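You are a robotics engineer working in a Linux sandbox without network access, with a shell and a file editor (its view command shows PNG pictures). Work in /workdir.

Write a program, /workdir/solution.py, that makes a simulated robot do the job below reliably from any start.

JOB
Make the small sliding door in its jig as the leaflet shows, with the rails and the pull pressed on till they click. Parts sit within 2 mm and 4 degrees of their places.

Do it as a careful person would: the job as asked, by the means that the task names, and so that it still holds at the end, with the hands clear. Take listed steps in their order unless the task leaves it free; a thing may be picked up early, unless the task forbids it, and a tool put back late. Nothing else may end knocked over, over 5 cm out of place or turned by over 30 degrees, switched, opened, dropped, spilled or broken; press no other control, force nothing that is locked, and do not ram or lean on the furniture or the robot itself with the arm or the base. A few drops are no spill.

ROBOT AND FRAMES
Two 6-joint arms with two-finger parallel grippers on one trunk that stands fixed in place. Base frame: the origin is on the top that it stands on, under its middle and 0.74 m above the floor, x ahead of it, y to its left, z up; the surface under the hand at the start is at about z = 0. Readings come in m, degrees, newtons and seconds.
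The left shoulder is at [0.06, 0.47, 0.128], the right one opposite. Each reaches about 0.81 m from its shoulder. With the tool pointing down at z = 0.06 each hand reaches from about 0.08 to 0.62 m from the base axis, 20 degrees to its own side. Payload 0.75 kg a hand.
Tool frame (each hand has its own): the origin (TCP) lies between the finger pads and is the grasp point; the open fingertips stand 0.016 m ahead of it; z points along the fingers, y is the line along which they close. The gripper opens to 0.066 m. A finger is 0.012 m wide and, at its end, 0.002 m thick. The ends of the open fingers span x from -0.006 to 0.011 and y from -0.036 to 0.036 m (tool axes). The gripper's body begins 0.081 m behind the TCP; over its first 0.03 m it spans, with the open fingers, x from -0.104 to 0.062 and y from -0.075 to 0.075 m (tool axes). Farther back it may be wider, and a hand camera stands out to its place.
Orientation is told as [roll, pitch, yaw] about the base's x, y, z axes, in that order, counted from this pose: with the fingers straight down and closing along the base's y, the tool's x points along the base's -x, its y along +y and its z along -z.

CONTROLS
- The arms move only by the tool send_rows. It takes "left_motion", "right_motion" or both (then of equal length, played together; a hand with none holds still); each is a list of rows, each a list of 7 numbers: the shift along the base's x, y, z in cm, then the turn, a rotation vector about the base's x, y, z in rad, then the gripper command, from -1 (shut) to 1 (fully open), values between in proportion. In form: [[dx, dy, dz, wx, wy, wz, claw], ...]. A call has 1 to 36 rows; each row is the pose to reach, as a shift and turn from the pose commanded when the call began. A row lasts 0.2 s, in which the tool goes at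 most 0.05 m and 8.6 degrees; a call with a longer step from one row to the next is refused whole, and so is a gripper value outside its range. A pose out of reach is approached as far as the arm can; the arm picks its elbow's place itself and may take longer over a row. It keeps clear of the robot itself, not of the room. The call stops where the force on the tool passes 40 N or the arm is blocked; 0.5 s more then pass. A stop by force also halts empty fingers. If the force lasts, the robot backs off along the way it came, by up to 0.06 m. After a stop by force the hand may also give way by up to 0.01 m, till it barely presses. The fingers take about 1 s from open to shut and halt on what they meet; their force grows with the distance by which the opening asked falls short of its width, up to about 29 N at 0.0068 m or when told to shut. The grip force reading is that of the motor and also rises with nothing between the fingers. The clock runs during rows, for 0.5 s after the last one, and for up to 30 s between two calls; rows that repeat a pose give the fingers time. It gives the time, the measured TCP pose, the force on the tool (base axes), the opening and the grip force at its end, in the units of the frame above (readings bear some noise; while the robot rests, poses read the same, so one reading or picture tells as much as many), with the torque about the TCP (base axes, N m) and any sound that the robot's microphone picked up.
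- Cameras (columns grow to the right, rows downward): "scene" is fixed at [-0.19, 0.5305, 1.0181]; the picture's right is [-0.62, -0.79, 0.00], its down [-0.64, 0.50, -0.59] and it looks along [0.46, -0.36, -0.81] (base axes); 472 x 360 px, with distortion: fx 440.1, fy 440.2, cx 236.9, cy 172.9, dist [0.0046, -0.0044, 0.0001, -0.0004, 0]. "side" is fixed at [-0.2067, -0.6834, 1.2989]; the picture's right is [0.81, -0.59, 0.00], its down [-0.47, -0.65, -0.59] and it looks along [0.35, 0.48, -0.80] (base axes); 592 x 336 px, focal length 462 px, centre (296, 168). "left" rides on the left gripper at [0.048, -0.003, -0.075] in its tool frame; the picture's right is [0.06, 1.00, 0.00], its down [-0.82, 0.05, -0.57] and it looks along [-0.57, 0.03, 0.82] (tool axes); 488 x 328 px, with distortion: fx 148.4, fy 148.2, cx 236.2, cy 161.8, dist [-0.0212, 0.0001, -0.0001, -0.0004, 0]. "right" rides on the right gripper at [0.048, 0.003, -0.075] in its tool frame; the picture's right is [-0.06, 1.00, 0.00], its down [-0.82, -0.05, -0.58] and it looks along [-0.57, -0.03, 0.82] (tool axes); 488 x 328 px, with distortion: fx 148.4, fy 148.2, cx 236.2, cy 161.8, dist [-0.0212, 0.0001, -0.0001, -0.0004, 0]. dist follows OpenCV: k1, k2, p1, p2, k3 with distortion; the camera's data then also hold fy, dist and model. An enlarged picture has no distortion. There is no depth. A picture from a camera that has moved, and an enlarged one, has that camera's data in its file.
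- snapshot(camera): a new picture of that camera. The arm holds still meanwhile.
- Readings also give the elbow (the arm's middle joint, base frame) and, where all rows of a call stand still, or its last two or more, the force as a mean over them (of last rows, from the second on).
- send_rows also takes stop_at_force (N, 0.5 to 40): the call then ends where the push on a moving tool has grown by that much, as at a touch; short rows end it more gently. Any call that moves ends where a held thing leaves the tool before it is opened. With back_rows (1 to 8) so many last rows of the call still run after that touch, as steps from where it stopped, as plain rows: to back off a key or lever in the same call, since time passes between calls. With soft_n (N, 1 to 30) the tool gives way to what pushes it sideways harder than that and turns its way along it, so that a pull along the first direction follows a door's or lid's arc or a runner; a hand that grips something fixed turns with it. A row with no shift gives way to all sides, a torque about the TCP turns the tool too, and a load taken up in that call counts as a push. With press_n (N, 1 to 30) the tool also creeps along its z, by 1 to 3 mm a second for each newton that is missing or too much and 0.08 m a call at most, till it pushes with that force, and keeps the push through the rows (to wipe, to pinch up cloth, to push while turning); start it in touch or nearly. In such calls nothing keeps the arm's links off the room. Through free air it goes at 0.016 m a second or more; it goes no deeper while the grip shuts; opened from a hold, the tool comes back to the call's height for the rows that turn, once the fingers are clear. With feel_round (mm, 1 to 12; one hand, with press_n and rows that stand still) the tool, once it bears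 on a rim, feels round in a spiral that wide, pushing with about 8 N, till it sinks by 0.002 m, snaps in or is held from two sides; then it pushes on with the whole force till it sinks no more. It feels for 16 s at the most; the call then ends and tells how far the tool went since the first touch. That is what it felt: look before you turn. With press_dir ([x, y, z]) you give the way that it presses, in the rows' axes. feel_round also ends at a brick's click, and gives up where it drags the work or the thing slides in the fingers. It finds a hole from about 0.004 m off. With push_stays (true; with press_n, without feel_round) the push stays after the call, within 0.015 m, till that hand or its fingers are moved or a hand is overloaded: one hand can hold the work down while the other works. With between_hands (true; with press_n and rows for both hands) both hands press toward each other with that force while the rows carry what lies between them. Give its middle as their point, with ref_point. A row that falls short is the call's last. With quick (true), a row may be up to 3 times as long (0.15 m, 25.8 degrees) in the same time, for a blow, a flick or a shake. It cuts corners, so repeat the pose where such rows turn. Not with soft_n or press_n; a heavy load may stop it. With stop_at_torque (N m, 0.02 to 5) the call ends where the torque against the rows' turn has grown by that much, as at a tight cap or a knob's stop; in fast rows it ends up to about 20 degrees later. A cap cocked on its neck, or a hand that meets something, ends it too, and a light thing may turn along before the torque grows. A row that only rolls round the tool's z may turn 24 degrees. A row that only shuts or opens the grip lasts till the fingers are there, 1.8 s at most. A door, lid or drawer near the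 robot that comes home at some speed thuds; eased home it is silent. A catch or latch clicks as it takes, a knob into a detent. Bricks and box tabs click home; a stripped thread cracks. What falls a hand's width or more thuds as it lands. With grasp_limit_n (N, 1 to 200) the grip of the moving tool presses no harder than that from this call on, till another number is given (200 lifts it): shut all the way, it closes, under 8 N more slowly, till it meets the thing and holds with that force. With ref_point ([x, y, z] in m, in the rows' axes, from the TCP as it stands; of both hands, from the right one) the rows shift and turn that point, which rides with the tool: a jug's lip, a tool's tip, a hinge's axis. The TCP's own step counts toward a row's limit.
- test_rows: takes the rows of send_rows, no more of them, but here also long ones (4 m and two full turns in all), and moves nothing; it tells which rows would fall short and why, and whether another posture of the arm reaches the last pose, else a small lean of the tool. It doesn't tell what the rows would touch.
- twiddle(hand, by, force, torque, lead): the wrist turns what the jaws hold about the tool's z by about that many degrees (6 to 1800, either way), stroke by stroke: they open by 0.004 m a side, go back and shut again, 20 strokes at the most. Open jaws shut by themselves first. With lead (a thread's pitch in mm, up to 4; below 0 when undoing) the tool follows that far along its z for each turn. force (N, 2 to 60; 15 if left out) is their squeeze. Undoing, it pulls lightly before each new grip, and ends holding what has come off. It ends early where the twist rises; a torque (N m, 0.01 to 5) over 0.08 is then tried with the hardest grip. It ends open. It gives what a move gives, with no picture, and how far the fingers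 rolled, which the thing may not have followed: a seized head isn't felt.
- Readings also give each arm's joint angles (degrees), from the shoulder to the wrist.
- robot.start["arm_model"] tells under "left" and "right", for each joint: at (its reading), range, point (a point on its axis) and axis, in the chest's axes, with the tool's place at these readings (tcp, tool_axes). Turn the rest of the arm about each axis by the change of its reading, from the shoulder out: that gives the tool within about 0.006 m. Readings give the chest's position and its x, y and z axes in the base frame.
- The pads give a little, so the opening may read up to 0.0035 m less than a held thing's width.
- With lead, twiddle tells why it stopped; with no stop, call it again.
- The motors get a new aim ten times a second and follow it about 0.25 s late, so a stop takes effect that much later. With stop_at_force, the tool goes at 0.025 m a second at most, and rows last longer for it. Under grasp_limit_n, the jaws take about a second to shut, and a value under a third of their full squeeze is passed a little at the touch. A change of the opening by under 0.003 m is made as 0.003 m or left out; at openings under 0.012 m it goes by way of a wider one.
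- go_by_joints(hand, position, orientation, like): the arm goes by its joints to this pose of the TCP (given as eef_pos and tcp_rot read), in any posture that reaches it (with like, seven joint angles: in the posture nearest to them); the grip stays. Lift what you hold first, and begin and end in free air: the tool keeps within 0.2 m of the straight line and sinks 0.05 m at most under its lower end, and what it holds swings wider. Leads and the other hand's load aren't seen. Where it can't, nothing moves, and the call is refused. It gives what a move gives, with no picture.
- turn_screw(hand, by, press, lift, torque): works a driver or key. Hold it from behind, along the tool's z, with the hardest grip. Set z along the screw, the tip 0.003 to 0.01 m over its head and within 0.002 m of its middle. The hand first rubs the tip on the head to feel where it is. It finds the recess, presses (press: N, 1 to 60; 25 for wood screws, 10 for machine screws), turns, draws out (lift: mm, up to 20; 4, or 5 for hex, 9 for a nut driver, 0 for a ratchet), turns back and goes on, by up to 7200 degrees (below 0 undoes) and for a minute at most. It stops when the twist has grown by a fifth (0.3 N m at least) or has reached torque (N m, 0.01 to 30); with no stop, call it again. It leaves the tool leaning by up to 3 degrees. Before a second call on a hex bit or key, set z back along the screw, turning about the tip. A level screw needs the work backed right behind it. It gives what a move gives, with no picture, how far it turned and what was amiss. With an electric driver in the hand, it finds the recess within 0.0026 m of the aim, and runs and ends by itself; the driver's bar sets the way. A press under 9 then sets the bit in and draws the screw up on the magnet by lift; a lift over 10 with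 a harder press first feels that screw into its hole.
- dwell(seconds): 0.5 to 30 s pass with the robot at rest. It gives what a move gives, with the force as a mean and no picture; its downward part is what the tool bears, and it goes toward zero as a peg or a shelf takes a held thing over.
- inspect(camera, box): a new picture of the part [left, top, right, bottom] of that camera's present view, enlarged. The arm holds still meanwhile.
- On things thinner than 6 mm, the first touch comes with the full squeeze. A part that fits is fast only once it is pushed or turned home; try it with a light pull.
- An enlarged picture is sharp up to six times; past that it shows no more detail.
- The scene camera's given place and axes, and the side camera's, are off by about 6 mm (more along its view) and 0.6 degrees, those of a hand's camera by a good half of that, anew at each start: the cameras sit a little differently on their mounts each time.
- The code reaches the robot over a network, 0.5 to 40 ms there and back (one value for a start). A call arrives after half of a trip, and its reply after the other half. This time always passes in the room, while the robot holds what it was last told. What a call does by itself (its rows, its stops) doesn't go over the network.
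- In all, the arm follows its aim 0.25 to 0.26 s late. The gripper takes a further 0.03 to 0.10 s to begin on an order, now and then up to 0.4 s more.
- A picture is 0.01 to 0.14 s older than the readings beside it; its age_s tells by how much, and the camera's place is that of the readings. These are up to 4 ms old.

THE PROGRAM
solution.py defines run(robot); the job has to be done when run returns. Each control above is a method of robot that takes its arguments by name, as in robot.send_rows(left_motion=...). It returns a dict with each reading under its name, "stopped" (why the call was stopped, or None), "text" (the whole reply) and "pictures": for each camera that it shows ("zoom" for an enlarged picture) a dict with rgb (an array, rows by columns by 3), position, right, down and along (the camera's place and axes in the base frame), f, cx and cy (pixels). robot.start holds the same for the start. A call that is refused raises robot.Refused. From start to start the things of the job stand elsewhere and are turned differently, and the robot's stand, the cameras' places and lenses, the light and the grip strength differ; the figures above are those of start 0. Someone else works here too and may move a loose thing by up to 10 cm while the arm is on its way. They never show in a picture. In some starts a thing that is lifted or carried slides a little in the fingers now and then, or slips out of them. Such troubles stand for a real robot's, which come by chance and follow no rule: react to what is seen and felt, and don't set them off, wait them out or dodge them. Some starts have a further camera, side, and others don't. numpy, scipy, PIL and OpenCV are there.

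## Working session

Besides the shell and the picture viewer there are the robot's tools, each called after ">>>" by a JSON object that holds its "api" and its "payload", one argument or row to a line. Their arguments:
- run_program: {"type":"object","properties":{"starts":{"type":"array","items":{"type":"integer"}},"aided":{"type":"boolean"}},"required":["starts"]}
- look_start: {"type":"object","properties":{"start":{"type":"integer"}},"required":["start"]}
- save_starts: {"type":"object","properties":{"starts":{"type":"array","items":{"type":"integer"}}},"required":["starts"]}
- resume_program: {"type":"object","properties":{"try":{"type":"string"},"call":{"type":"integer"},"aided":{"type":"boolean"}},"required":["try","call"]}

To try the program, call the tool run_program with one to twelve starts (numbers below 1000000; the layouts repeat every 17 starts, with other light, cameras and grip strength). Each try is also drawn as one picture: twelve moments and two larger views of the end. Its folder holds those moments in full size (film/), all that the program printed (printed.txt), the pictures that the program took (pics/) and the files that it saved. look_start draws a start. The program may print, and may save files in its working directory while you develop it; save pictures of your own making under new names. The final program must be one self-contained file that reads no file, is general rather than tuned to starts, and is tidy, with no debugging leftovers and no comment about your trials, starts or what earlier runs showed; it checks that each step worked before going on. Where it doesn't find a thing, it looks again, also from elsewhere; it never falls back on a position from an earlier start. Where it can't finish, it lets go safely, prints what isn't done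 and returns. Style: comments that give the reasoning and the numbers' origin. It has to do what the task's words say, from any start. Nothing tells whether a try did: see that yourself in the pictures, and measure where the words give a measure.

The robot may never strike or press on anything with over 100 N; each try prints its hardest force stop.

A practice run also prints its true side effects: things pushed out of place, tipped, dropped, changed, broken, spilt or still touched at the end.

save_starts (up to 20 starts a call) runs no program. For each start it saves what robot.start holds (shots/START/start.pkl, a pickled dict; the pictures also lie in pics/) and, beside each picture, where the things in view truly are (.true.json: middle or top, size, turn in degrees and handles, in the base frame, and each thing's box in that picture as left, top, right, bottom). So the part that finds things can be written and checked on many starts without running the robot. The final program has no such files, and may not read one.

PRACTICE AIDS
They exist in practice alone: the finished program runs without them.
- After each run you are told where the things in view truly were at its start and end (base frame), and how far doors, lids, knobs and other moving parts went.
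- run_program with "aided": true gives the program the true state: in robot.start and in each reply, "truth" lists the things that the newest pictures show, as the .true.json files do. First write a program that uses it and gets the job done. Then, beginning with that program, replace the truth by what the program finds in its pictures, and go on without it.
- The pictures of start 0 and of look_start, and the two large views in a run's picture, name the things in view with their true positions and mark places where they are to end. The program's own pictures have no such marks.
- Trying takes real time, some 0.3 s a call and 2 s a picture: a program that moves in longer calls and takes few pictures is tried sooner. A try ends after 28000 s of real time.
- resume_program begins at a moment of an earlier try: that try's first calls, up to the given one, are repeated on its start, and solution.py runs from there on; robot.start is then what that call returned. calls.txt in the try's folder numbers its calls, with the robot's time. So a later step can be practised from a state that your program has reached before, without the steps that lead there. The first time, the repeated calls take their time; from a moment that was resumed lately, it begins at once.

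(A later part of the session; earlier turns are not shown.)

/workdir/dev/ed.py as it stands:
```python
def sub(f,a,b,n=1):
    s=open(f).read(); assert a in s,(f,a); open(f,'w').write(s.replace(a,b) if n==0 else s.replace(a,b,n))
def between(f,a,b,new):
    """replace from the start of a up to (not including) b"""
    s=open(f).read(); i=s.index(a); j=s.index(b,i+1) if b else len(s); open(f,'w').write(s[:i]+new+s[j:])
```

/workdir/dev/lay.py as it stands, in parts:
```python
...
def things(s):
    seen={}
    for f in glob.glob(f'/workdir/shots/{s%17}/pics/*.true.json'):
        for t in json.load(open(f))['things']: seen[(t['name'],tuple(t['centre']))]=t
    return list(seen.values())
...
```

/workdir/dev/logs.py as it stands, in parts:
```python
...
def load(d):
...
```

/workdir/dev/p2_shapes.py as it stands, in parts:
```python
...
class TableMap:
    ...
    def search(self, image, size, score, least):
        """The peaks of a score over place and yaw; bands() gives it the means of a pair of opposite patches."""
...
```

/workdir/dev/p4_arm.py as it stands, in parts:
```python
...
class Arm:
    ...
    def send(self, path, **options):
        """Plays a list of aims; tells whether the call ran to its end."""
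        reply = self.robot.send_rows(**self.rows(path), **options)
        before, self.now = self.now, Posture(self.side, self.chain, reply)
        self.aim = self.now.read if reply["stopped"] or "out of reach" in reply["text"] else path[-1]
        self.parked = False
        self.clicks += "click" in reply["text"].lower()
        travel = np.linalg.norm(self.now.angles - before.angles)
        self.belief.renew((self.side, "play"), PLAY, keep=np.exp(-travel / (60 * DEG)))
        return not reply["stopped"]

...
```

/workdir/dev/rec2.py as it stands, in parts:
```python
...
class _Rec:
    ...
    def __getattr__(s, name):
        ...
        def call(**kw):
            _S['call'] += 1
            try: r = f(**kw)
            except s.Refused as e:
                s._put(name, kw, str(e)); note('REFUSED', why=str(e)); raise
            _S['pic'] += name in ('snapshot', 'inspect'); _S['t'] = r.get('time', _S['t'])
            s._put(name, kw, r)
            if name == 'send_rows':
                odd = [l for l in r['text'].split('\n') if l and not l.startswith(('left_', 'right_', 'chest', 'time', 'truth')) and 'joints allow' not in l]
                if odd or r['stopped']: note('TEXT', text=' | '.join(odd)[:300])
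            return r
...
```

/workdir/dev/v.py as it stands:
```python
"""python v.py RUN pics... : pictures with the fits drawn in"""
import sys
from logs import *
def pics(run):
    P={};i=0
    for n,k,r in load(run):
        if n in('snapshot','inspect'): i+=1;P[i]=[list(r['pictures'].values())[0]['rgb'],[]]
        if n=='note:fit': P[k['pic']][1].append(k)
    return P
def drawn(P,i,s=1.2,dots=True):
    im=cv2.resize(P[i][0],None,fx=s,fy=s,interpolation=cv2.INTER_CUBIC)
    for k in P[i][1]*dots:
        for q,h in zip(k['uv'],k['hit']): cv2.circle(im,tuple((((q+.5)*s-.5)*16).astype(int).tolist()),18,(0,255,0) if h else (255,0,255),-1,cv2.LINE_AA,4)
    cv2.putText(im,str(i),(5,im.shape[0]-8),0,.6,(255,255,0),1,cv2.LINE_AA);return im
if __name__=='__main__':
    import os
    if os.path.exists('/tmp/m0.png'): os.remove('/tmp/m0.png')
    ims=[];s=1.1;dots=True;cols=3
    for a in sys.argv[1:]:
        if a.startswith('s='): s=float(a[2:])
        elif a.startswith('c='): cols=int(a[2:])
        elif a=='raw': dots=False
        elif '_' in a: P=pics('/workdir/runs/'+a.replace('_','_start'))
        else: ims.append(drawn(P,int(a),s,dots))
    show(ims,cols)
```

```bash
cd /workdir; D=' steer | fit .*good=True| seen | test | sink | align | press | held '; for s in 2 7 0; do echo == $s; W=165 ./L 012_$s "$D" | sed 's/ t[0-9]* / /'; done
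```

```text
== 2
c29 p14 plan kind=long rail cost=0.102 arm=left grip=[47.3 -0.0 18.5 0.0 0.0 180.0] goal=[0.0 -61.8 18.0 0.0 0.0 0.0] direct=True
c50 p16 gripped w=0.019 miss=[-0.1 -0.4 1.1 0.1 0.1 0.1]
c87 p27 hover d=[-0.3 -0.6 9.4 0.1 0.4 0.1]
c89 p27 touch d=[-0.6 -0.9 7.4 0.0 0.5 0.0]
c104 p30 light d=[-2.8 0.0 -0.1 0.6 0.8 0.1] clicks=0
c105 p30 TEXT text=heard: snap
c120 p33 down d=[-3.2 0.2 -1.3 0.9 0.8 -0.0] clicks=0
c138 p35 lies kind=long rail d=[-0.7 -0.7 6.7 0.2 -2.0 0.0]
c170 p38 lies kind=long rail d=[1.4 -0.8 6.4 -0.6 -1.5 0.1]
c196 p41 lies kind=long rail d=[-2.1 -0.3 6.1 -0.2 1.3 -0.0]
c198 p41 plan kind=long rail cost=0.118 arm=left grip=[47.3 -0.0 18.5 0.0 0.0 180.0] goal=[0.0 61.8 18.0 0.0 0.0 0.0] direct=True
c224 p43 gripped w=0.019 miss=[0.8 -0.7 -0.4 0.0 -0.0 -0.1]
c231 p48 fit what=where good=False share=0.4231 hits=22 d=[-3.2 -0.3 -0.6 -0.1 -0.3 0.2] found={end:0/6 side:22/46}
c264 p57 hover d=[-0.2 0.0 9.1 -0.4 -1.2 -0.1]
c265 p57 touch d=[0.1 0.1 7.3 -0.4 -1.4 0.2]
c274 p57 TEXT text=heard: snap
c279 p60 light d=[-1.1 0.6 0.6 -0.2 0.1 0.0] clicks=0
c294 p63 down d=[-1.6 0.7 -0.6 0.2 0.4 0.0] clicks=0
c311 p65 lies kind=long rail d=[-0.6 -0.2 6.8 -4.2 0.5 0.0]
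c339 p68 lies kind=long rail d=[1.2 0.5 2.6 0.7 -0.4 0.2]
c367 p71 lies kind=long rail d=[-1.9 0.8 6.5 -1.4 -1.6 -0.1]
c370 p71 plan kind=short rail cost=0.1354 arm=right grip=[2.7 0.0 18.5 0.0 0.0 0.0] goal=[-140.0 0.0 18.0 -0.0 -0.0 -90.0] direct=True
c394 p73 gripped w=0.019 miss=[0.8 0.5 0.8 0.3 -0.4 0.1]
c400 p77 fit what=door_at good=False share=1 hits=10 d=[0.0 0.3 -0.2 0.2 -0.1 -0.0] found={0:10/10}
c420 p79 hover d=[0.9 0.8 16.9 0.6 -0.3 0.1]
c423 p79 touch d=[-0.0 -0.1 11.1 -0.1 0.2 0.1]
c432 p81 light d=[0.2 -0.9 6.3 -1.3 4.6 0.1] clicks=0
c437 p81 TEXT text=heard: snap
c448 p83 down d=[-1.1 -0.9 -6.2 -2.6 6.9 -0.0] clicks=0
c462 p85 lies kind=short rail d=[-0.8 0.4 1.8 1.7 0.4 0.0]
c487 p88 lies kind=short rail d=[10.5 0.2 7.3 0.2 -2.4 -0.1]
c518 p91 lies kind=short rail d=[-0.6 0.0 2.5 1.2 1.3 -0.0]
c520 p91 plan kind=short rail cost=5.084 arm=right grip=[6.7 0.0 17.3 0.0 15.0 0.0] goal=[27.1 0.0 18.0 0.0 0.0 0.0] direct=False
c548 p93 gripped w=0.019 miss=[0.1 -0.5 -2.8 0.2 0.1 0.1]
c582 p101 hover d=[1.2 -0.2 6.1 -0.7 -0.7 -0.1]
c585 p101 touch d=[-0.7 0.6 -1.9 -0.4 0.2 -0.0]
c587 p103 down d=[-0.7 0.5 -2.0 -0.4 0.3 -0.1] clicks=0
c593 p105 lies kind=short rail d=[-0.4 0.3 -3.1 -0.6 2.5 -0.3]
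c594 p105 plan kind=short rail cost=0.2459 arm=left grip=[-2.7 0.0 18.5 0.0 0.0 180.0] goal=[140.0 0.0 18.0 0.0 0.0 90.0] direct=True
c619 p107 gripped w=0.019 miss=[1.4 0.2 0.2 -0.2 -0.2 0.0]
c675 p117 hover d=[-0.9 0.4 16.5 0.2 0.8 0.1]
c678 p117 touch d=[-0.3 0.5 12.4 -0.1 0.5 0.1]
c687 p117 TEXT text=heard: snap
c692 p119 light d=[1.5 -0.2 0.6 -1.4 -0.4 0.1] clicks=0
c703 p121 down d=[0.0 -0.3 -0.2 -1.8 -0.9 0.1] clicks=0
c718 p123 lies kind=short rail d=[1.0 -0.0 2.5 -0.7 0.7 0.1]
c743 p124 TEXT text=stops so far: 1, the hardest at 42 N | stopped in row 2 (left hand): the force on the tool passed its limit at 42 N (the readings are from a
c744 p124 TEXT text=stops so far: 1, the hardest at 42 N
c745 p124 TEXT text=stops so far: 1, the hardest at 42 N
c747 p126 lies kind=short rail d=[0.0 -0.2 1.5 0.0 -0.7 -0.1]
c748 p126 TEXT text=stops so far: 1, the hardest at 42 N
c750 p127 TEXT text=stops so far: 1, the hardest at 42 N
c751 p127 TEXT text=stops so far: 1, the hardest at 42 N
c752 p127 TEXT text=stops so far: 1, the hardest at 42 N
c753 p127 TEXT text=stops so far: 1, the hardest at 42 N
c754 p127 TEXT text=stops so far: 1, the hardest at 42 N
c755 p127 TEXT text=stops so far: 1, the hardest at 42 N
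c756 p127 TEXT text=stops so far: 1, the hardest at 42 N
c757 p127 TEXT text=stops so far: 1, the hardest at 42 N
c758 p127 TEXT text=stops so far: 1, the hardest at 42 N
c759 p127 TEXT text=stops so far: 1, the hardest at 42 N
c760 p127 TEXT text=stops so far: 1, the hardest at 42 N
c761 p127 TEXT text=stops so far: 1, the hardest at 42 N
c762 p127 TEXT text=stops so far: 1, the hardest at 42 N
c763 p127 TEXT text=stops so far: 1, the hardest at 42 N
c764 p127 TEXT text=stops so far: 1, the hardest at 42 N
c765 p127 TEXT text=stops so far: 1, the hardest at 42 N
c766 p127 TEXT text=stops so far: 1, the hardest at 42 N
c767 p127 TEXT text=stops so far: 1, the hardest at 42 N
c768 p127 TEXT text=stops so far: 1, the hardest at 42 N
c769 p127 TEXT text=stops so far: 1, the hardest at 42 N
c770 p127 TEXT text=stops so far: 1, the hardest at 42 N
c771 p127 TEXT text=stops so far: 1, the hardest at 42 N
c773 p129 lies kind=short rail d=[1.0 -0.1 3.6 -0.4 -0.2 0.0]
c775 p129 plan kind=pull cost=4.043 arm=right grip=[-1.9 -1.9 23.0 -0.0 -0.0 -135.0] goal=[26.9 0.0 18.0 0.0 0.0 90.0] direct=False
c776 p129 TEXT text=stops so far: 1, the hardest at 42 N
c777 p129 TEXT text=stops so far: 1, the hardest at 42 N
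c779 p130 TEXT text=stops so far: 1, the hardest at 42 N
c781 p131 TEXT text=stops so far: 1, the hardest at 42 N
c782 p131 TEXT text=stops so far: 1, the hardest at 42 N
c783 p131 TEXT text=stops so far: 1, the hardest at 42 N
c784 p131 TEXT text=stops so far: 1, the hardest at 42 N
c785 p131 TEXT text=stops so far: 1, the hardest at 42 N
c786 p131 TEXT text=stops so far: 1, the hardest at 42 N
c787 p131 TEXT text=stops so far: 1, the hardest at 42 N
c788 p131 TEXT text=stops so far: 1, the hardest at 42 N
c789 p131 TEXT text=stops so far: 1, the hardest at 42 N
c790 p131 TEXT text=stops so far: 1, the hardest at 42 N
c791 p131 TEXT text=stops so far: 1, the hardest at 42 N
c792 p131 TEXT text=stops so far: 1, the hardest at 42 N
c793 p131 TEXT text=stops so far: 1, the hardest at 42 N
c794 p131 TEXT text=stops so far: 1, the hardest at 42 N
c795 p131 TEXT text=stops so far: 1, the hardest at 42 N
c796 p131 TEXT text=stops so far: 1, the hardest at 42 N
c797 p131 TEXT text=stops so far: 1, the hardest at 42 N
c798 p131 TEXT text=stops so far: 1, the hardest at 42 N
c799 p131 TEXT text=stops so far: 1, the hardest at 42 N
c800 p131 TEXT text=stops so far: 1, the hardest at 42 N
c801 p131 TEXT text=stops so far: 1, the hardest at 42 N
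c802 p131 TEXT text=stops so far: 1, the hardest at 42 N
c803 p131 TEXT text=stops so far: 1, the hardest at 42 N
c804 p131 TEXT text=stops so far: 1, the hardest at 42 N
c805 p131 TEXT text=stops so far: 1, the hardest at 42 N
c805 p131 gripped w=0.0384 miss=[0.0 -0.4 0.4 -0.4 0.1 -0.3]
c806 p132 fit what=where good=False share=0.5882 hits=10 d=[-0.7 -0.2 -1.3 0.5 -2.2 0.0] found={side:10/17}
c807 p132 TEXT text=stops so far: 1, the hardest at 42 N
c809 p133 TEXT text=stops so far: 1, the hardest at 42 N
c810 p133 TEXT text=stops so far: 1, the hardest at 42 N
c812 p135 fit what=where good=False share=0.5263 hits=20 d=[-0.2 -0.3 -0.8 -0.1 -0.2 -0.0] found={side:20/38}
c813 p135 TEXT text=stops so far: 1, the hardest at 42 N
c814 p135 TEXT text=stops so far: 1, the hardest at 42 N
c815 p135 TEXT text=stops so far: 1, the hardest at 42 N
c816 p135 TEXT text=stops so far: 1, the hardest at 42 N
c817 p135 TEXT text=stops so far: 1, the hardest at 42 N
c818 p135 TEXT text=stops so far: 1, the hardest at 42 N
c819 p135 TEXT text=stops so far: 1, the hardest at 42 N
c820 p135 TEXT text=stops so far: 1, the hardest at 42 N
c821 p135 TEXT text=stops so far: 1, the hardest at 42 N
c822 p135 TEXT text=stops so far: 1, the hardest at 42 N
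c823 p135 TEXT text=stops so far: 1, the hardest at 42 N
c824 p135 TEXT text=stops so far: 1, the hardest at 42 N
c825 p135 TEXT text=stops so far: 1, the hardest at 42 N
c826 p135 TEXT text=stops so far: 1, the hardest at 42 N
c827 p135 TEXT text=stops so far: 1, the hardest at 42 N
c828 p135 TEXT text=stops so far: 1, the hardest at 42 N
c829 p135 TEXT text=stops so far: 1, the hardest at 42 N
c830 p136 fit what=where good=False share=0.3889 hits=7 d=[0.2 -0.2 -0.2 0.8 -1.1 0.0] found={side:7/18}
c830 p136 fit what=where good=False share=0.5 hits=9 d=[0.5 -0.5 -0.7 0.4 -2.6 0.1] found={side:9/18}
c831 p136 TEXT text=stops so far: 1, the hardest at 42 N
c832 p136 TEXT text=stops so far: 1, the hardest at 42 N
c832 p136 end cpu=20.33
== 7
c29 p14 plan kind=long rail cost=0.04366 arm=left grip=[47.3 -0.0 18.5 0.0 0.0 180.0] goal=[0.0 61.8 18.0 0.0 0.0 0.0] direct=True
c52 p16 gripped w=0.019 miss=[-0.4 -0.9 0.9 -0.1 0.4 0.2]
c93 p30 hover d=[-0.8 -0.6 11.3 -0.8 0.4 -0.1]
c96 p30 touch d=[0.5 0.7 6.9 -0.3 -0.1 -0.3]
c102 p30 TEXT text=heard: snap
c106 p33 light d=[0.7 0.2 1.5 -0.2 0.6 -0.1] clicks=0
c116 p33 TEXT text=stops so far: 1, the hardest at 40 N | stopped in row 1 (left hand): the force on the tool passed its limit at 40 N (the readings are from af
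c117 p34 fit what=where good=False share=0.5857 hits=41 d=[0.1 -0.0 1.7 -0.1 0.9 0.1] found={end:2/2 side:39/68}
c119 p36 down d=[-1.5 0.1 1.3 -0.5 0.3 -0.0] clicks=0
c120 p36 TEXT text=stops so far: 1, the hardest at 40 N
c121 p36 TEXT text=stops so far: 1, the hardest at 40 N
c122 p36 TEXT text=stops so far: 1, the hardest at 40 N
c123 p36 TEXT text=stops so far: 1, the hardest at 40 N
c125 p38 lies kind=long rail d=[-0.8 0.3 10.6 -0.6 -0.3 -0.1]
c126 p38 TEXT text=stops so far: 1, the hardest at 40 N
c128 p39 TEXT text=stops so far: 1, the hardest at 40 N
c129 p39 TEXT text=stops so far: 1, the hardest at 40 N
c130 p39 TEXT text=stops so far: 1, the hardest at 40 N
c131 p39 TEXT text=stops so far: 1, the hardest at 40 N
c132 p39 TEXT text=stops so far: 1, the hardest at 40 N
c133 p39 TEXT text=stops so far: 1, the hardest at 40 N
c134 p39 TEXT text=stops so far: 1, the hardest at 40 N
c135 p39 TEXT text=stops so far: 1, the hardest at 40 N
c136 p39 TEXT text=stops so far: 1, the hardest at 40 N
c137 p39 TEXT text=stops so far: 1, the hardest at 40 N
c138 p39 TEXT text=stops so far: 1, the hardest at 40 N
c139 p39 TEXT text=stops so far: 1, the hardest at 40 N
c140 p39 TEXT text=stops so far: 1, the hardest at 40 N
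c141 p39 TEXT text=stops so far: 1, the hardest at 40 N
c142 p39 TEXT text=stops so far: 1, the hardest at 40 N
c143 p39 TEXT text=stops so far: 1, the hardest at 40 N
c144 p39 TEXT text=stops so far: 1, the hardest at 40 N
c145 p39 TEXT text=stops so far: 1, the hardest at 40 N
c146 p39 TEXT text=stops so far: 1, the hardest at 40 N
c148 p41 lies kind=long rail d=[3.0 0.5 9.4 -0.2 -0.9 0.1]
c149 p41 TEXT text=stops so far: 1, the hardest at 40 N
c150 p41 TEXT text=stops so far: 1, the hardest at 40 N
c152 p42 TEXT text=stops so far: 1, the hardest at 40 N
c153 p42 TEXT text=stops so far: 1, the hardest at 40 N
c154 p42 TEXT text=stops so far: 1, the hardest at 40 N
c155 p42 TEXT text=stops so far: 1, the hardest at 40 N
c156 p42 TEXT text=stops so far: 1, the hardest at 40 N
c157 p42 TEXT text=stops so far: 1, the hardest at 40 N
c158 p42 TEXT text=stops so far: 1, the hardest at 40 N
c159 p42 TEXT text=stops so far: 1, the hardest at 40 N
c160 p42 TEXT text=stops so far: 1, the hardest at 40 N
c161 p42 TEXT text=stops so far: 1, the hardest at 40 N
c162 p42 TEXT text=stops so far: 1, the hardest at 40 N
c163 p42 TEXT text=stops so far: 1, the hardest at 40 N
c164 p42 TEXT text=stops so far: 1, the hardest at 40 N
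c165 p42 TEXT text=stops so far: 1, the hardest at 40 N
c166 p42 TEXT text=stops so far: 1, the hardest at 40 N
c167 p42 TEXT text=stops so far: 1, the hardest at 40 N
c168 p42 TEXT text=stops so far: 1, the hardest at 40 N
c169 p42 TEXT text=stops so far: 1, the hardest at 40 N
c170 p42 TEXT text=stops so far: 1, the hardest at 40 N
c171 p42 TEXT text=stops so far: 1, the hardest at 40 N
c172 p42 TEXT text=stops so far: 1, the hardest at 40 N
c173 p42 TEXT text=stops so far: 1, the hardest at 40 N
c174 p42 TEXT text=stops so far: 1, the hardest at 40 N
c175 p42 TEXT text=stops so far: 1, the hardest at 40 N
c176 p42 TEXT text=stops so far: 1, the hardest at 40 N
c178 p44 lies kind=long rail d=[0.1 0.7 5.5 -0.9 -1.5 -0.2]
c180 p44 plan kind=long rail cost=0.2143 arm=left grip=[-47.3 0.0 18.5 0.0 0.0 0.0] goal=[0.0 -61.8 18.0 0.0 0.0 180.0] direct=True
c181 p44 TEXT text=stops so far: 1, the hardest at 40 N
c182 p44 TEXT text=stops so far: 1, the hardest at 40 N
c184 p45 TEXT text=stops so far: 1, the hardest at 40 N
c186 p46 TEXT text=stops so far: 1, the hardest at 40 N
c187 p46 TEXT text=stops so far: 1, the hardest at 40 N
c188 p46 TEXT text=stops so far: 1, the hardest at 40 N
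c189 p46 TEXT text=stops so far: 1, the hardest at 40 N
c190 p46 TEXT text=stops so far: 1, the hardest at 40 N
c191 p46 TEXT text=stops so far: 1, the hardest at 40 N
c192 p46 TEXT text=stops so far: 1, the hardest at 40 N
c193 p46 TEXT text=stops so far: 1, the hardest at 40 N
c194 p46 TEXT text=stops so far: 1, the hardest at 40 N
c195 p46 TEXT text=stops so far: 1, the hardest at 40 N
c196 p46 TEXT text=stops so far: 1, the hardest at 40 N
c197 p46 TEXT text=stops so far: 1, the hardest at 40 N
c198 p46 TEXT text=stops so far: 1, the hardest at 40 N
c199 p46 TEXT text=stops so far: 1, the hardest at 40 N
c200 p46 TEXT text=stops so far: 1, the hardest at 40 N
c201 p46 TEXT text=stops so far: 1, the hardest at 40 N
c202 p46 TEXT text=stops so far: 1, the hardest at 40 N
c203 p46 TEXT text=stops so far: 1, the hardest at 40 N
c204 p46 TEXT text=stops so far: 1, the hardest at 40 N
c205 p46 TEXT text=stops so far: 1, the hardest at 40 N
c205 p46 gripped w=0.019 miss=[1.0 -0.2 -0.6 -0.0 0.2 0.1]
c207 p47 TEXT text=stops so far: 1, the hardest at 40 N
c209 p48 TEXT text=stops so far: 1, the hardest at 40 N
c210 p48 TEXT text=stops so far: 1, the hardest at 40 N
c213 p51 fit what=door_at good=False share=0 hits=0 d=[0.0 0.0 0.0 0.0 0.0 0.0] found={}
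c214 p51 TEXT text=stops so far: 1, the hardest at 40 N
c215 p51 TEXT text=stops so far: 1, the hardest at 40 N
c216 p51 TEXT text=stops so far: 1, the hardest at 40 N
c217 p51 TEXT text=stops so far: 1, the hardest at 40 N
c218 p51 TEXT text=stops so far: 1, the hardest at 40 N
c219 p51 TEXT text=stops so far: 1, the hardest at 40 N
c220 p51 TEXT text=stops so far: 1, the hardest at 40 N
c221 p51 TEXT text=stops so far: 1, the hardest at 40 N
c222 p51 TEXT text=stops so far: 1, the hardest at 40 N
c223 p51 TEXT text=stops so far: 1, the hardest at 40 N
c224 p51 TEXT text=stops so far: 1, the hardest at 40 N
c225 p51 TEXT text=stops so far: 1, the hardest at 40 N
c226 p51 TEXT text=stops so far: 1, the hardest at 40 N
c227 p51 TEXT text=stops so far: 1, the hardest at 40 N
c228 p51 TEXT text=stops so far: 1, the hardest at 40 N
c229 p51 TEXT text=stops so far: 1, the hardest at 40 N
c230 p51 TEXT text=stops so far: 1, the hardest at 40 N
c231 p51 TEXT text=stops so far: 1, the hardest at 40 N
c232 p51 TEXT text=stops so far: 1, the hardest at 40 N
c233 p51 TEXT text=stops so far: 1, the hardest at 40 N
c234 p51 TEXT text=stops so far: 1, the hardest at 40 N
c237 p54 fit what=where good=False share=0.5577 hits=29 d=[1.4 -0.1 -0.4 0.2 0.2 -0.1] found={end:3/6 side:26/46}
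c237 p54 fit what=door_at good=False share=0 hits=0 d=[0.0 0.0 0.0 0.0 0.0 0.0] found={core:0/12 jig:0/31}
c238 p54 TEXT text=stops so far: 1, the hardest at 40 N
c239 p54 TEXT text=stops so far: 1, the hardest at 40 N
c240 p54 TEXT text=stops so far: 1, the hardest at 40 N
c243 p57 fit what=where good=False share=0.5882 hits=30 d=[1.5 -0.0 -0.4 0.3 0.2 -0.1] found={end:5/6 side:25/45}
c243 p57 fit what=door_at good=False share=0 hits=0 d=[0.0 0.0 0.0 0.0 0.0 0.0] found={core:0/12 jig:0/30}
c244 p57 TEXT text=stops so far: 1, the hardest at 40 N
c245 p57 TEXT text=stops so far: 1, the hardest at 40 N
c246 p57 TEXT text=stops so far: 1, the hardest at 40 N
c247 p57 TEXT text=stops so far: 1, the hardest at 40 N
c248 p57 TEXT text=stops so far: 1, the hardest at 40 N
c249 p57 TEXT text=stops so far: 1, the hardest at 40 N
c250 p57 TEXT text=stops so far: 1, the hardest at 40 N
c251 p57 TEXT text=stops so far: 1, the hardest at 40 N
c252 p57 TEXT text=stops so far: 1, the hardest at 40 N
c255 p60 fit what=door_at good=False share=0 hits=0 d=[0.0 0.0 0.0 0.0 0.0 0.0] found={core:0/12 jig:0/30}
c256 p60 TEXT text=stops so far: 1, the hardest at 40 N
c257 p60 TEXT text=stops so far: 1, the hardest at 40 N
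c258 p60 TEXT text=stops so far: 1, the hardest at 40 N
c259 p60 TEXT text=stops so far: 1, the hardest at 40 N
c260 p60 TEXT text=stops so far: 1, the hardest at 40 N
c261 p60 TEXT text=stops so far: 1, the hardest at 40 N
c261 p60 hover d=[-0.2 0.0 8.1 0.5 -0.6 -0.1]
c262 p60 TEXT text=stops so far: 1, the hardest at 40 N
c263 p60 TEXT text=stops so far: 1, the hardest at 40 N
c263 p60 touch d=[0.7 0.4 7.3 0.5 -0.7 -0.1]
c264 p60 TEXT text=stops so far: 1, the hardest at 40 N
c265 p60 TEXT text=stops so far: 1, the hardest at 40 N
c266 p60 TEXT text=stops so far: 1, the hardest at 40 N
c267 p60 TEXT text=stops so far: 1, the hardest at 40 N
c268 p60 TEXT text=stops so far: 1, the hardest at 40 N
c269 p60 TEXT text=stops so far: 1, the hardest at 40 N
c270 p60 TEXT text=stops so far: 1, the hardest at 40 N
c273 p63 fit what=door_at good=False share=0 hits=0 d=[0.0 0.0 0.0 0.0 0.0 0.0] found={core:0/12 jig:0/29}
c273 p63 light d=[1.6 0.3 7.4 0.6 -2.2 -0.2] clicks=0
c274 p63 TEXT text=stops so far: 1, the hardest at 40 N
c275 p63 TEXT text=stops so far: 1, the hardest at 40 N
c276 p63 TEXT text=stops so far: 1, the hardest at 40 N
c277 p63 TEXT text=stops so far: 1, the hardest at 40 N
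c278 p63 TEXT text=stops so far: 1, the hardest at 40 N
c279 p63 TEXT text=stops so far: 1, the hardest at 40 N
c280 p63 TEXT text=stops so far: 1, the hardest at 40 N
c281 p63 TEXT text=stops so far: 1, the hardest at 40 N
c282 p63 TEXT text=stops so far: 1, the hardest at 40 N
c283 p63 TEXT text=stops so far: 1, the hardest at 40 N
c284 p63 TEXT text=stops so far: 1, the hardest at 40 N
c285 p63 TEXT text=stops so far: 1, the hardest at 40 N
c286 p63 TEXT text=stops so far: 1, the hardest at 40 N
c287 p63 TEXT text=stops so far: 1, the hardest at 40 N
c288 p63 TEXT text=stops so far: 1, the hardest at 40 N
c289 p64 fit what=where good=False share=0.1781 hits=13 d=[-0.3 0.4 1.8 -0.2 -1.3 0.6] found={end:0/2 side:13/71}
c291 p66 fit what=door_at good=False share=0.08333 hits=4 d=[0.0 0.1 -0.0 0.0 -0.0 -0.0] found={core:0/12 jig:4/36}
c291 p66 down d=[9.0 0.5 6.1 1.4 -2.8 -0.1] clicks=0
c292 p66 TEXT text=stops so far: 1, the hardest at 40 N
c293 p66 TEXT text=stops so far: 1, the hardest at 40 N
c294 p66 TEXT text=stops so far: 1, the hardest at 40 N
c295 p66 TEXT text=stops so far: 1, the hardest at 40 N
c296 p66 TEXT text=stops so far: 1, the hardest at 40 N
c297 p66 TEXT text=stops so far: 1, the hardest at 40 N
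c298 p66 TEXT text=stops so far: 1, the hardest at 40 N
c299 p66 TEXT text=stops so far: 1, the hardest at 40 N
c300 p66 TEXT text=stops so far: 1, the hardest at 40 N
c301 p66 TEXT text=stops so far: 1, the hardest at 40 N
c302 p66 TEXT text=stops so far: 1, the hardest at 40 N
c303 p66 TEXT text=stops so far: 1, the hardest at 40 N
c304 p66 TEXT text=stops so far: 1, the hardest at 40 N
c306 p68 lies kind=long rail d=[1.2 1.5 13.4 -1.4 0.5 0.1]
c307 p68 TEXT text=stops so far: 1, the hardest at 40 N
c309 p69 TEXT text=stops so far: 1, the hardest at 40 N
c310 p69 TEXT text=stops so far: 1, the hardest at 40 N
c311 p69 TEXT text=stops so far: 1, the hardest at 40 N
c312 p69 TEXT text=stops so far: 1, the hardest at 40 N
c313 p69 TEXT text=stops so far: 1, the hardest at 40 N
c314 p69 TEXT text=stops so far: 1, the hardest at 40 N
c315 p69 TEXT text=stops so far: 1, the hardest at 40 N
c316 p69 TEXT text=stops so far: 1, the hardest at 40 N
c317 p69 TEXT text=stops so far: 1, the hardest at 40 N
c318 p69 TEXT text=stops so far: 1, the hardest at 40 N
c319 p69 TEXT text=stops so far: 1, the hardest at 40 N
c320 p69 TEXT text=stops so far: 1, the hardest at 40 N
c321 p69 TEXT text=stops so far: 1, the hardest at 40 N
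c322 p69 TEXT text=stops so far: 1, the hardest at 40 N
c323 p69 TEXT text=stops so far: 1, the hardest at 40 N
c324 p69 TEXT text=stops so far: 1, the hardest at 40 N
c325 p69 TEXT text=stops so far: 1, the hardest at 40 N
c326 p69 TEXT text=stops so far: 1, the hardest at 40 N
c327 p69 TEXT text=stops so far: 1, the hardest at 40 N
c328 p69 TEXT text=stops so far: 1, the hardest at 40 N
c329 p69 TEXT text=stops so far: 1, the hardest at 40 N
c331 p71 fit what=where good=False share=0.5781 hits=37 d=[0.0 0.0 1.8 0.0 0.7 -0.0] found={end:6/6 side:31/58}
c331 p71 lies kind=long rail d=[-2.7 1.6 8.8 -0.9 -2.8 0.4]
c332 p71 TEXT text=stops so far: 1, the hardest at 40 N
c333 p71 TEXT text=stops so far: 1, the hardest at 40 N
c334 p72 fit what=door_at good=False share=0.09459 hits=14 d=[-0.7 1.0 1.8 0.2 -0.0 0.0] found={0:10/50 core:3/49 jig:1/49}
c335 p72 TEXT text=stops so far: 1, the hardest at 40 N
c336 p72 TEXT text=stops so far: 1, the hardest at 40 N
c337 p72 TEXT text=stops so far: 1, the hardest at 40 N
c338 p72 TEXT text=stops so far: 1, the hardest at 40 N
c339 p72 TEXT text=stops so far: 1, the hardest at 40 N
c340 p72 TEXT text=stops so far: 1, the hardest at 40 N
c341 p72 TEXT text=stops so far: 1, the hardest at 40 N
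c342 p72 TEXT text=stops so far: 1, the hardest at 40 N
c343 p72 TEXT text=stops so far: 1, the hardest at 40 N
c344 p72 TEXT text=stops so far: 1, the hardest at 40 N
c345 p72 TEXT text=stops so far: 1, the hardest at 40 N
c346 p72 TEXT text=stops so far: 1, the hardest at 40 N
c347 p72 TEXT text=stops so far: 1, the hardest at 40 N
c348 p72 TEXT text=stops so far: 1, the hardest at 40 N
c349 p72 TEXT text=stops so far: 1, the hardest at 40 N
c350 p72 TEXT text=stops so far: 1, the hardest at 40 N
c351 p72 TEXT text=stops so far: 1, the hardest at 40 N
c352 p72 TEXT text=stops so far: 1, the hardest at 40 N
c353 p72 TEXT text=stops so far: 1, the hardest at 40 N
c354 p72 TEXT text=stops so far: 1, the hardest at 40 N
c355 p72 TEXT text=stops so far: 1, the hardest at 40 N
c356 p72 TEXT text=stops so far: 1, the hardest at 40 N
c357 p73 fit what=door_at good=False share=0.2989 hits=26 d=[0.3 0.7 1.4 0.2 -0.2 0.1] found={0:26/48 core:0/6 jig:0/33}
c357 p73 fit what=where good=False share=0 hits=0 d=[0.0 0.0 0.0 0.0 0.0 0.0] found={end:0/2 side:0/44}
c358 p74 fit what=door_at good=False share=0.1038 hits=11 d=[0.1 0.7 0.7 0.1 -0.0 0.0] found={0:11/33 core:0/11 jig:0/62}
c358 p74 fit what=where good=False share=0 hits=0 d=[0.0 0.0 0.0 0.0 0.0 0.0] found={end:0/5 side:0/82}
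c358 p74 lies kind=long rail d=[0.0 0.0 1.0 0.0 0.0 0.0]
c361 p74 plan kind=short rail cost=0.1971 arm=right grip=[-2.7 0.0 18.5 0.0 0.0 180.0] goal=[-140.0 0.0 18.0 0.0 0.0 90.0] direct=True
c362 p74 TEXT text=stops so far: 1, the hardest at 40 N
c363 p75 fit what=where good=False share=0 hits=0 d=[0.0 -0.0 0.0 0.0 0.0 0.0] found={end:0/5 side:0/28}
c364 p75 TEXT text=stops so far: 1, the hardest at 40 N
c364 p75 end cpu=10.8
== 0
c29 p14 plan kind=long rail cost=0.07058 arm=left grip=[47.3 -0.0 18.5 0.0 0.0 180.0] goal=[0.0 -61.8 18.0 0.0 0.0 0.0] direct=True
c53 p16 gripped w=0.0191 miss=[-1.3 -0.3 1.1 -0.1 0.3 -0.3]
c84 p27 hover d=[-0.7 -0.7 11.2 -0.1 0.6 -0.1]
c87 p27 touch d=[0.1 -0.2 6.2 0.1 0.1 -0.2]
c96 p27 TEXT text=heard: snap
c99 p30 light d=[0.7 0.1 -0.7 0.6 0.5 0.1] clicks=0
c115 p33 down d=[0.6 0.1 -1.1 1.1 0.7 0.1] clicks=0
c122 p35 lies kind=long rail d=[-0.8 -0.9 8.7 1.2 -3.9 -0.1]
c156 p38 lies kind=long rail d=[0.9 -1.0 6.5 -0.1 -3.5 0.0]
c183 p41 lies kind=long rail d=[-2.1 -0.5 4.3 0.2 1.3 -0.0]
c185 p41 plan kind=long rail cost=0.1711 arm=left grip=[47.3 -0.0 18.5 0.0 0.0 180.0] goal=[0.0 61.8 18.0 0.0 0.0 0.0] direct=True
c211 p43 gripped w=0.0191 miss=[-0.4 -1.3 -0.0 -0.3 0.1 -0.0]
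c239 p51 fit what=where good=False share=0.42 hits=21 d=[-1.9 0.2 -0.8 -0.2 -0.5 -0.2] found={end:1/6 side:20/44}
c245 p54 fit what=where good=False share=0.4314 hits=22 d=[-0.9 0.2 -0.4 -0.5 -0.3 -0.2] found={end:1/6 side:21/45}
c245 p54 hover d=[-1.8 -0.4 14.7 -0.1 2.9 -0.1]
c249 p54 touch d=[-0.3 0.2 6.9 0.2 2.1 -0.1]
c254 p54 TEXT text=heard: snap
c259 p57 light d=[-0.9 0.6 1.1 0.4 0.2 -0.1] clicks=0
c271 p58 fit what=where good=False share=0.1739 hits=12 d=[0.0 -0.1 -0.2 -0.4 -0.9 0.3] found={end:0/2 side:12/67}
c273 p60 down d=[-0.8 0.6 0.5 0.7 0.1 0.0] clicks=0
c287 p62 lies kind=long rail d=[-0.4 0.5 5.2 -0.1 -1.4 0.0]
c316 p65 lies kind=long rail d=[1.2 0.7 3.0 0.2 -0.7 -0.0]
c341 p68 lies kind=long rail d=[-2.4 0.8 2.7 -0.3 0.3 -0.1]
c344 p68 plan kind=short rail cost=0.2017 arm=right grip=[-2.7 0.0 18.5 0.0 0.0 180.0] goal=[-140.0 0.0 18.0 0.0 0.0 90.0] direct=True
c369 p70 gripped w=0.0191 miss=[0.5 -1.3 -0.6 -0.2 -0.1 0.1]
c401 p78 hover d=[-0.3 -1.1 16.6 -0.5 1.2 0.1]
c404 p78 touch d=[0.2 -0.1 12.0 -0.1 0.9 0.0]
c417 p80 light d=[0.1 0.4 0.3 1.0 -0.8 -0.1] clicks=0
c420 p80 TEXT text=heard: snap
c432 p82 down d=[0.8 0.3 -5.3 1.7 -4.7 0.0] clicks=0
c447 p84 lies kind=short rail d=[0.7 0.1 2.5 -0.4 -0.1 -0.0]
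c474 p87 lies kind=short rail d=[1.3 0.2 1.8 -0.1 -1.0 -0.2]
c501 p90 lies kind=short rail d=[0.6 1.1 2.4 1.0 -0.6 -0.1]
c503 p90 plan kind=short rail cost=4.066 arm=right grip=[2.7 0.0 18.5 0.0 0.0 0.0] goal=[-20.6 0.0 18.0 0.0 0.0 0.0] direct=False
c528 p92 gripped w=0 miss=[0.5 0.2 0.9 -0.1 -0.2 0.0]
c529 p93 fit what=where good=False share=0 hits=0 d=[0.0 0.0 0.0 0.0 0.0 0.0] found={end:0/7 side:0/26}
c531 p94 fit what=where good=False share=0 hits=0 d=[0.0 0.0 0.0 0.0 0.0 0.0] found={end:0/7 side:0/26}
c531 p94 fit what=where good=False share=0 hits=0 d=[0.0 0.0 0.0 0.0 0.0 0.0] found={end:0/7 side:0/26}
c532 p94 end cpu=13.61
```

```bash
cd /workdir; cat > L <<'E'
#!/bin/bash
# L run [pattern-to-drop]; N=max lines, W=width, K=keep pattern
grep -Ev "${2:- steer | fit .*good=True| seen | test | sink | align | held }" /workdir/runs/${1/_/_start}/log.txt | grep -v 'TEXT text=stops so far: [0-9]*, the hardest at [0-9]* N$' | grep -E "${K:-.}" | sed 's/ t[0-9]* / /' | cut -c1-${W:-170} | head -${N:-45}
E
cd dev; python - <<'E'
from ed import *
sub('rec2.py',"'time', 'truth'))","'time', 'truth', 'stops so far'))")
sub('p4_arm.py','''"click" in reply["text"].lower()''','''"snap" in reply["text"]''')
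E
OMP_NUM_THREADS=1 python - <<'E'
from logs import *
L=load('/workdir/runs/012_start7')
for n,k,r in L:
    if isinstance(r,dict) and 'snap' in r.get('text','') and n=='send_rows': print([x for x in r if not x.startswith(('left','right'))], r.get('heard')); break
E
OMP_NUM_THREADS=1 python v.py 012_7 38 45 47 48 49 72 s=0.9
```

```text
['stopped', 'text', 'time', 'chest position', 'chest axes', 'heard', 'truth', 'pictures'] snap
```

View /tmp/m0.png

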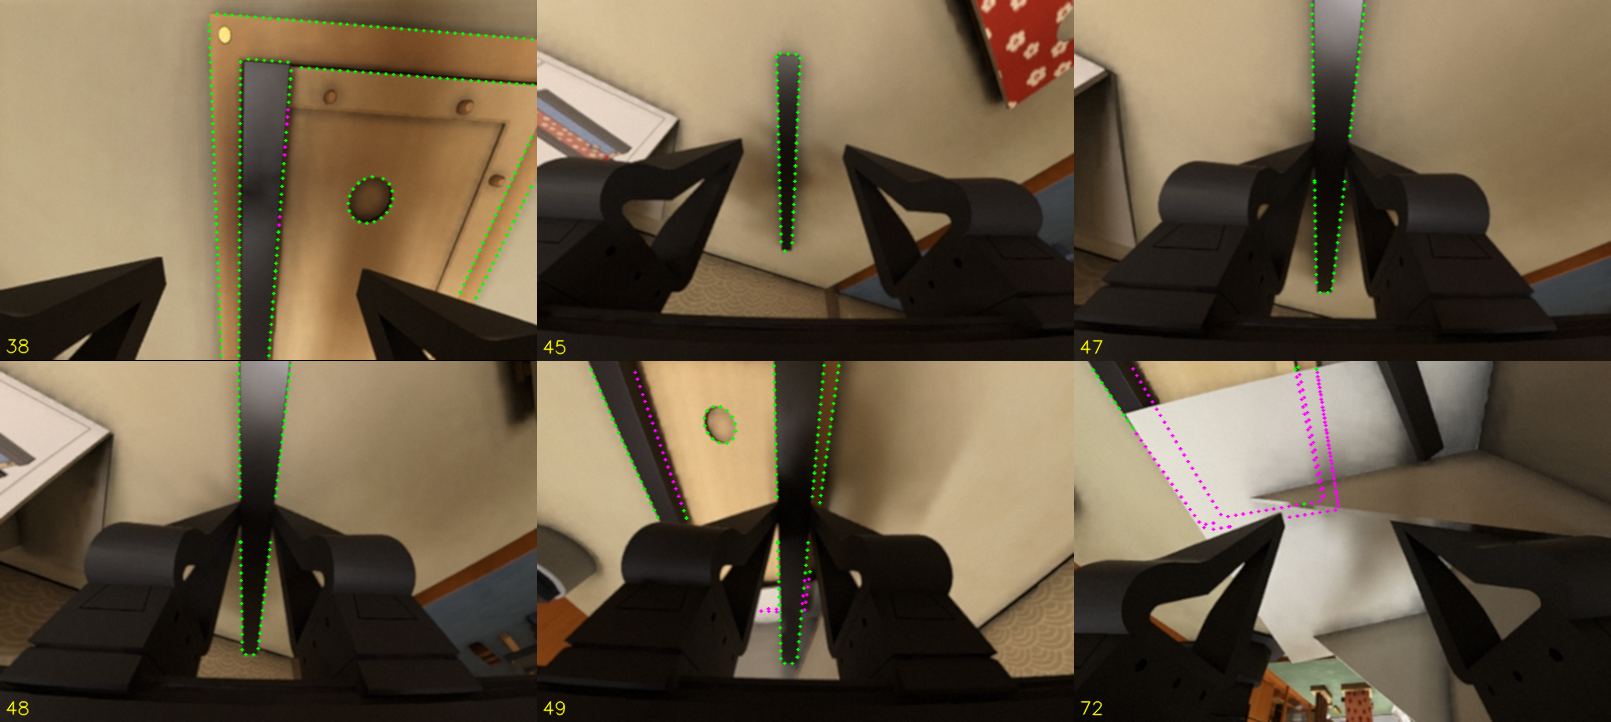

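```bash
cd /workdir/dev; OMP_NUM_THREADS=1 python v.py 012_0 54 78 012_2 131 132 135 136 s=0.9; python - <<'E'
from lay import *
for s in range(17):
    print(s,[(t['centre'],t['size'],t['yaw']) for t in things(s) if 'leaf' in t['name']],[t['centre'][:2] for t in things(s) if 'core' in t['name']])
E
```

```text
0 [] []
1 [([0.535, -0.062, 0.133], [0.42, 0.193, 0.265], -83.0)] [[0.231, -0.08]]
2 [([0.609, 0.09, 0.133], [0.42, 0.193, 0.265], -91.0)] [[0.281, -0.03]]
3 [([0.59, 0.013, 0.133], [0.42, 0.193, 0.265], -91.0)] [[0.281, -0.03]]
4 [([0.571, 0.057, 0.133], [0.42, 0.193, 0.265], -96.0)] [[0.281, 0.07]]
5 [([0.553, -0.165, 0.133], [0.42, 0.193, 0.265], -86.0)] [[0.281, -0.08]]
6 [] []
7 [] []
8 [([0.58, 0.014, 0.133], [0.42, 0.193, 0.265], -99.0)] [[0.281, -0.03]]
9 [([0.618, -0.027, 0.133], [0.42, 0.193, 0.265], -91.0)] [[0.281, -0.03]]
10 [] [[0.281, 0.07]]
11 [([0.62, 0.001, 0.133], [0.42, 0.193, 0.265], -90.0)] [[0.281, -0.03]]
12 [] []
13 [] []
14 [([0.55, 0.134, 0.133], [0.42, 0.193, 0.265], -91.0)] []
15 [([0.579, 0.152, 0.133], [0.42, 0.193, 0.265], -88.0)] [[0.281, 0.07]]
16 [([0.608, 0.159, 0.133], [0.42, 0.193, 0.265], -93.0)] [[0.281, 0.07]]
```

View /tmp/m0.png

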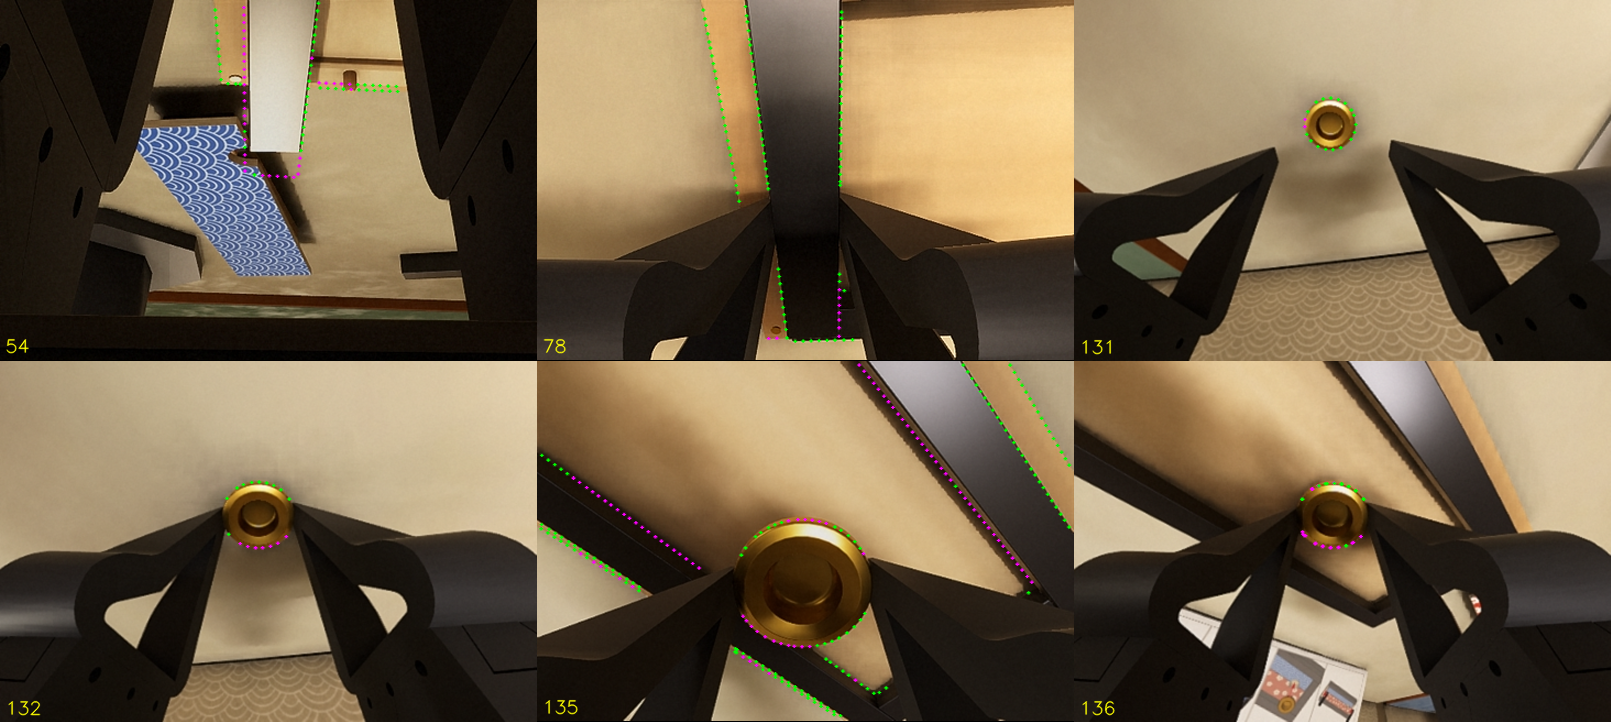

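```bash
cd /workdir; python - <<'E'
import re
for s in (2,7,0):
    L=open(f'runs/012_start{s}/log.txt').read().split('\n');cur=[];n=0
    for l in L:
        if ' hover ' in l: cur=['|']
        m=re.search(r'sink left=(\S+) .*push=(\S+)',l)
        if m and cur: cur.append(f"{float(m[1]):.1f}:{float(m[2]):.0f}")
        if 'snap' in l: print(s,' '.join(cur));cur=[]
    runs=[];k=0
    for l in L:
        if ' align ' in l: k+=1;last=re.search(r'aside=(\[.*?\])',l)[1]
        elif k and 'TEXT' not in l: runs.append(f'{k-1}{last if k>1 else ""}');k=0
    print('  align',*runs)
E
```

```text
2 | 2.4:-0 2.3:0 0.4:-1 17.4:-1 16.9:2 16.1:2 15.7:3 12.0:2 10.9:2 10.8:5 10.8:8 10.5:9 10.5:11 10.3:11 9.7:13 9.6:16 9.9:16
2 | 2.1:2 0.3:-0 17.3:-0 15.4:1 14.6:1 14.3:3 13.6:5 10.7:4 10.2:5 9.7:8 9.6:8
2 | 4.9:1 4.6:2 2.1:1 -0.9:1 21.1:1 20.9:4 20.2:6 17.6:5 17.6:7 17.3:14 16.8:14 16.8:17 16.3:17 10.9:11 9.3:11 8.8:15 8.8:16
2 | 4.5:1 4.5:1 2.1:0 0.4:-1 22.4:-1 21.8:1 19.9:1 16.0:-1 15.8:3 15.3:3 15.2:6 11.2:3 11.1:6
  align 4[-0.1 -0.0 -0.1] 0 4[0.3 0.4 0.4] 3[0.1 -0.5 0.2] 0 0 2[0.2 -0.0 0.1] 0 8[0.6 -0.0 -0.0] 12[0.3 -0.5 -0.0] 6[-0.4 -0.4 -0.0]
7 | 4.3:-1 3.4:-0 3.0:1 -0.1:2 16.9:2 15.9:3 12.5:1 11.4:5 11.2:7 10.9:9
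  align 2[0.1 -0.3 0.3] 7[-0.5 -0.4 0.4] 0 3[-0.2 0.5 0.2] 9[-0.4 0.6 0.0] 6[0.1 -0.4 0.4]
0 | 4.2:1 2.7:1 1.2:1 -0.8:1 16.2:1 14.9:1 11.4:1 10.4:1 10.2:3 10.0:5 10.0:10 9.6:10 9.6:12
0 | 7.7:0 5.7:-1 4.0:0 3.6:1 -0.1:2 16.9:2 16.8:3 14.4:3 14.3:6 14.1:8
0 | 4.6:-0 4.5:1 3.4:1 0.0:1 22.0:1 22.0:4 20.5:4 18.8:5 17.7:6 17.7:7 17.2:11 14.2:3 11.8:8 10.4:9 10.2:13 10.2:15 10.3:15 10.2:17 10.1:19
  align 1[-0.3 0.0 0.2] 0 3[0.2 0.3 0.2] 0 6[0.3 -0.5 0.0] 0
```

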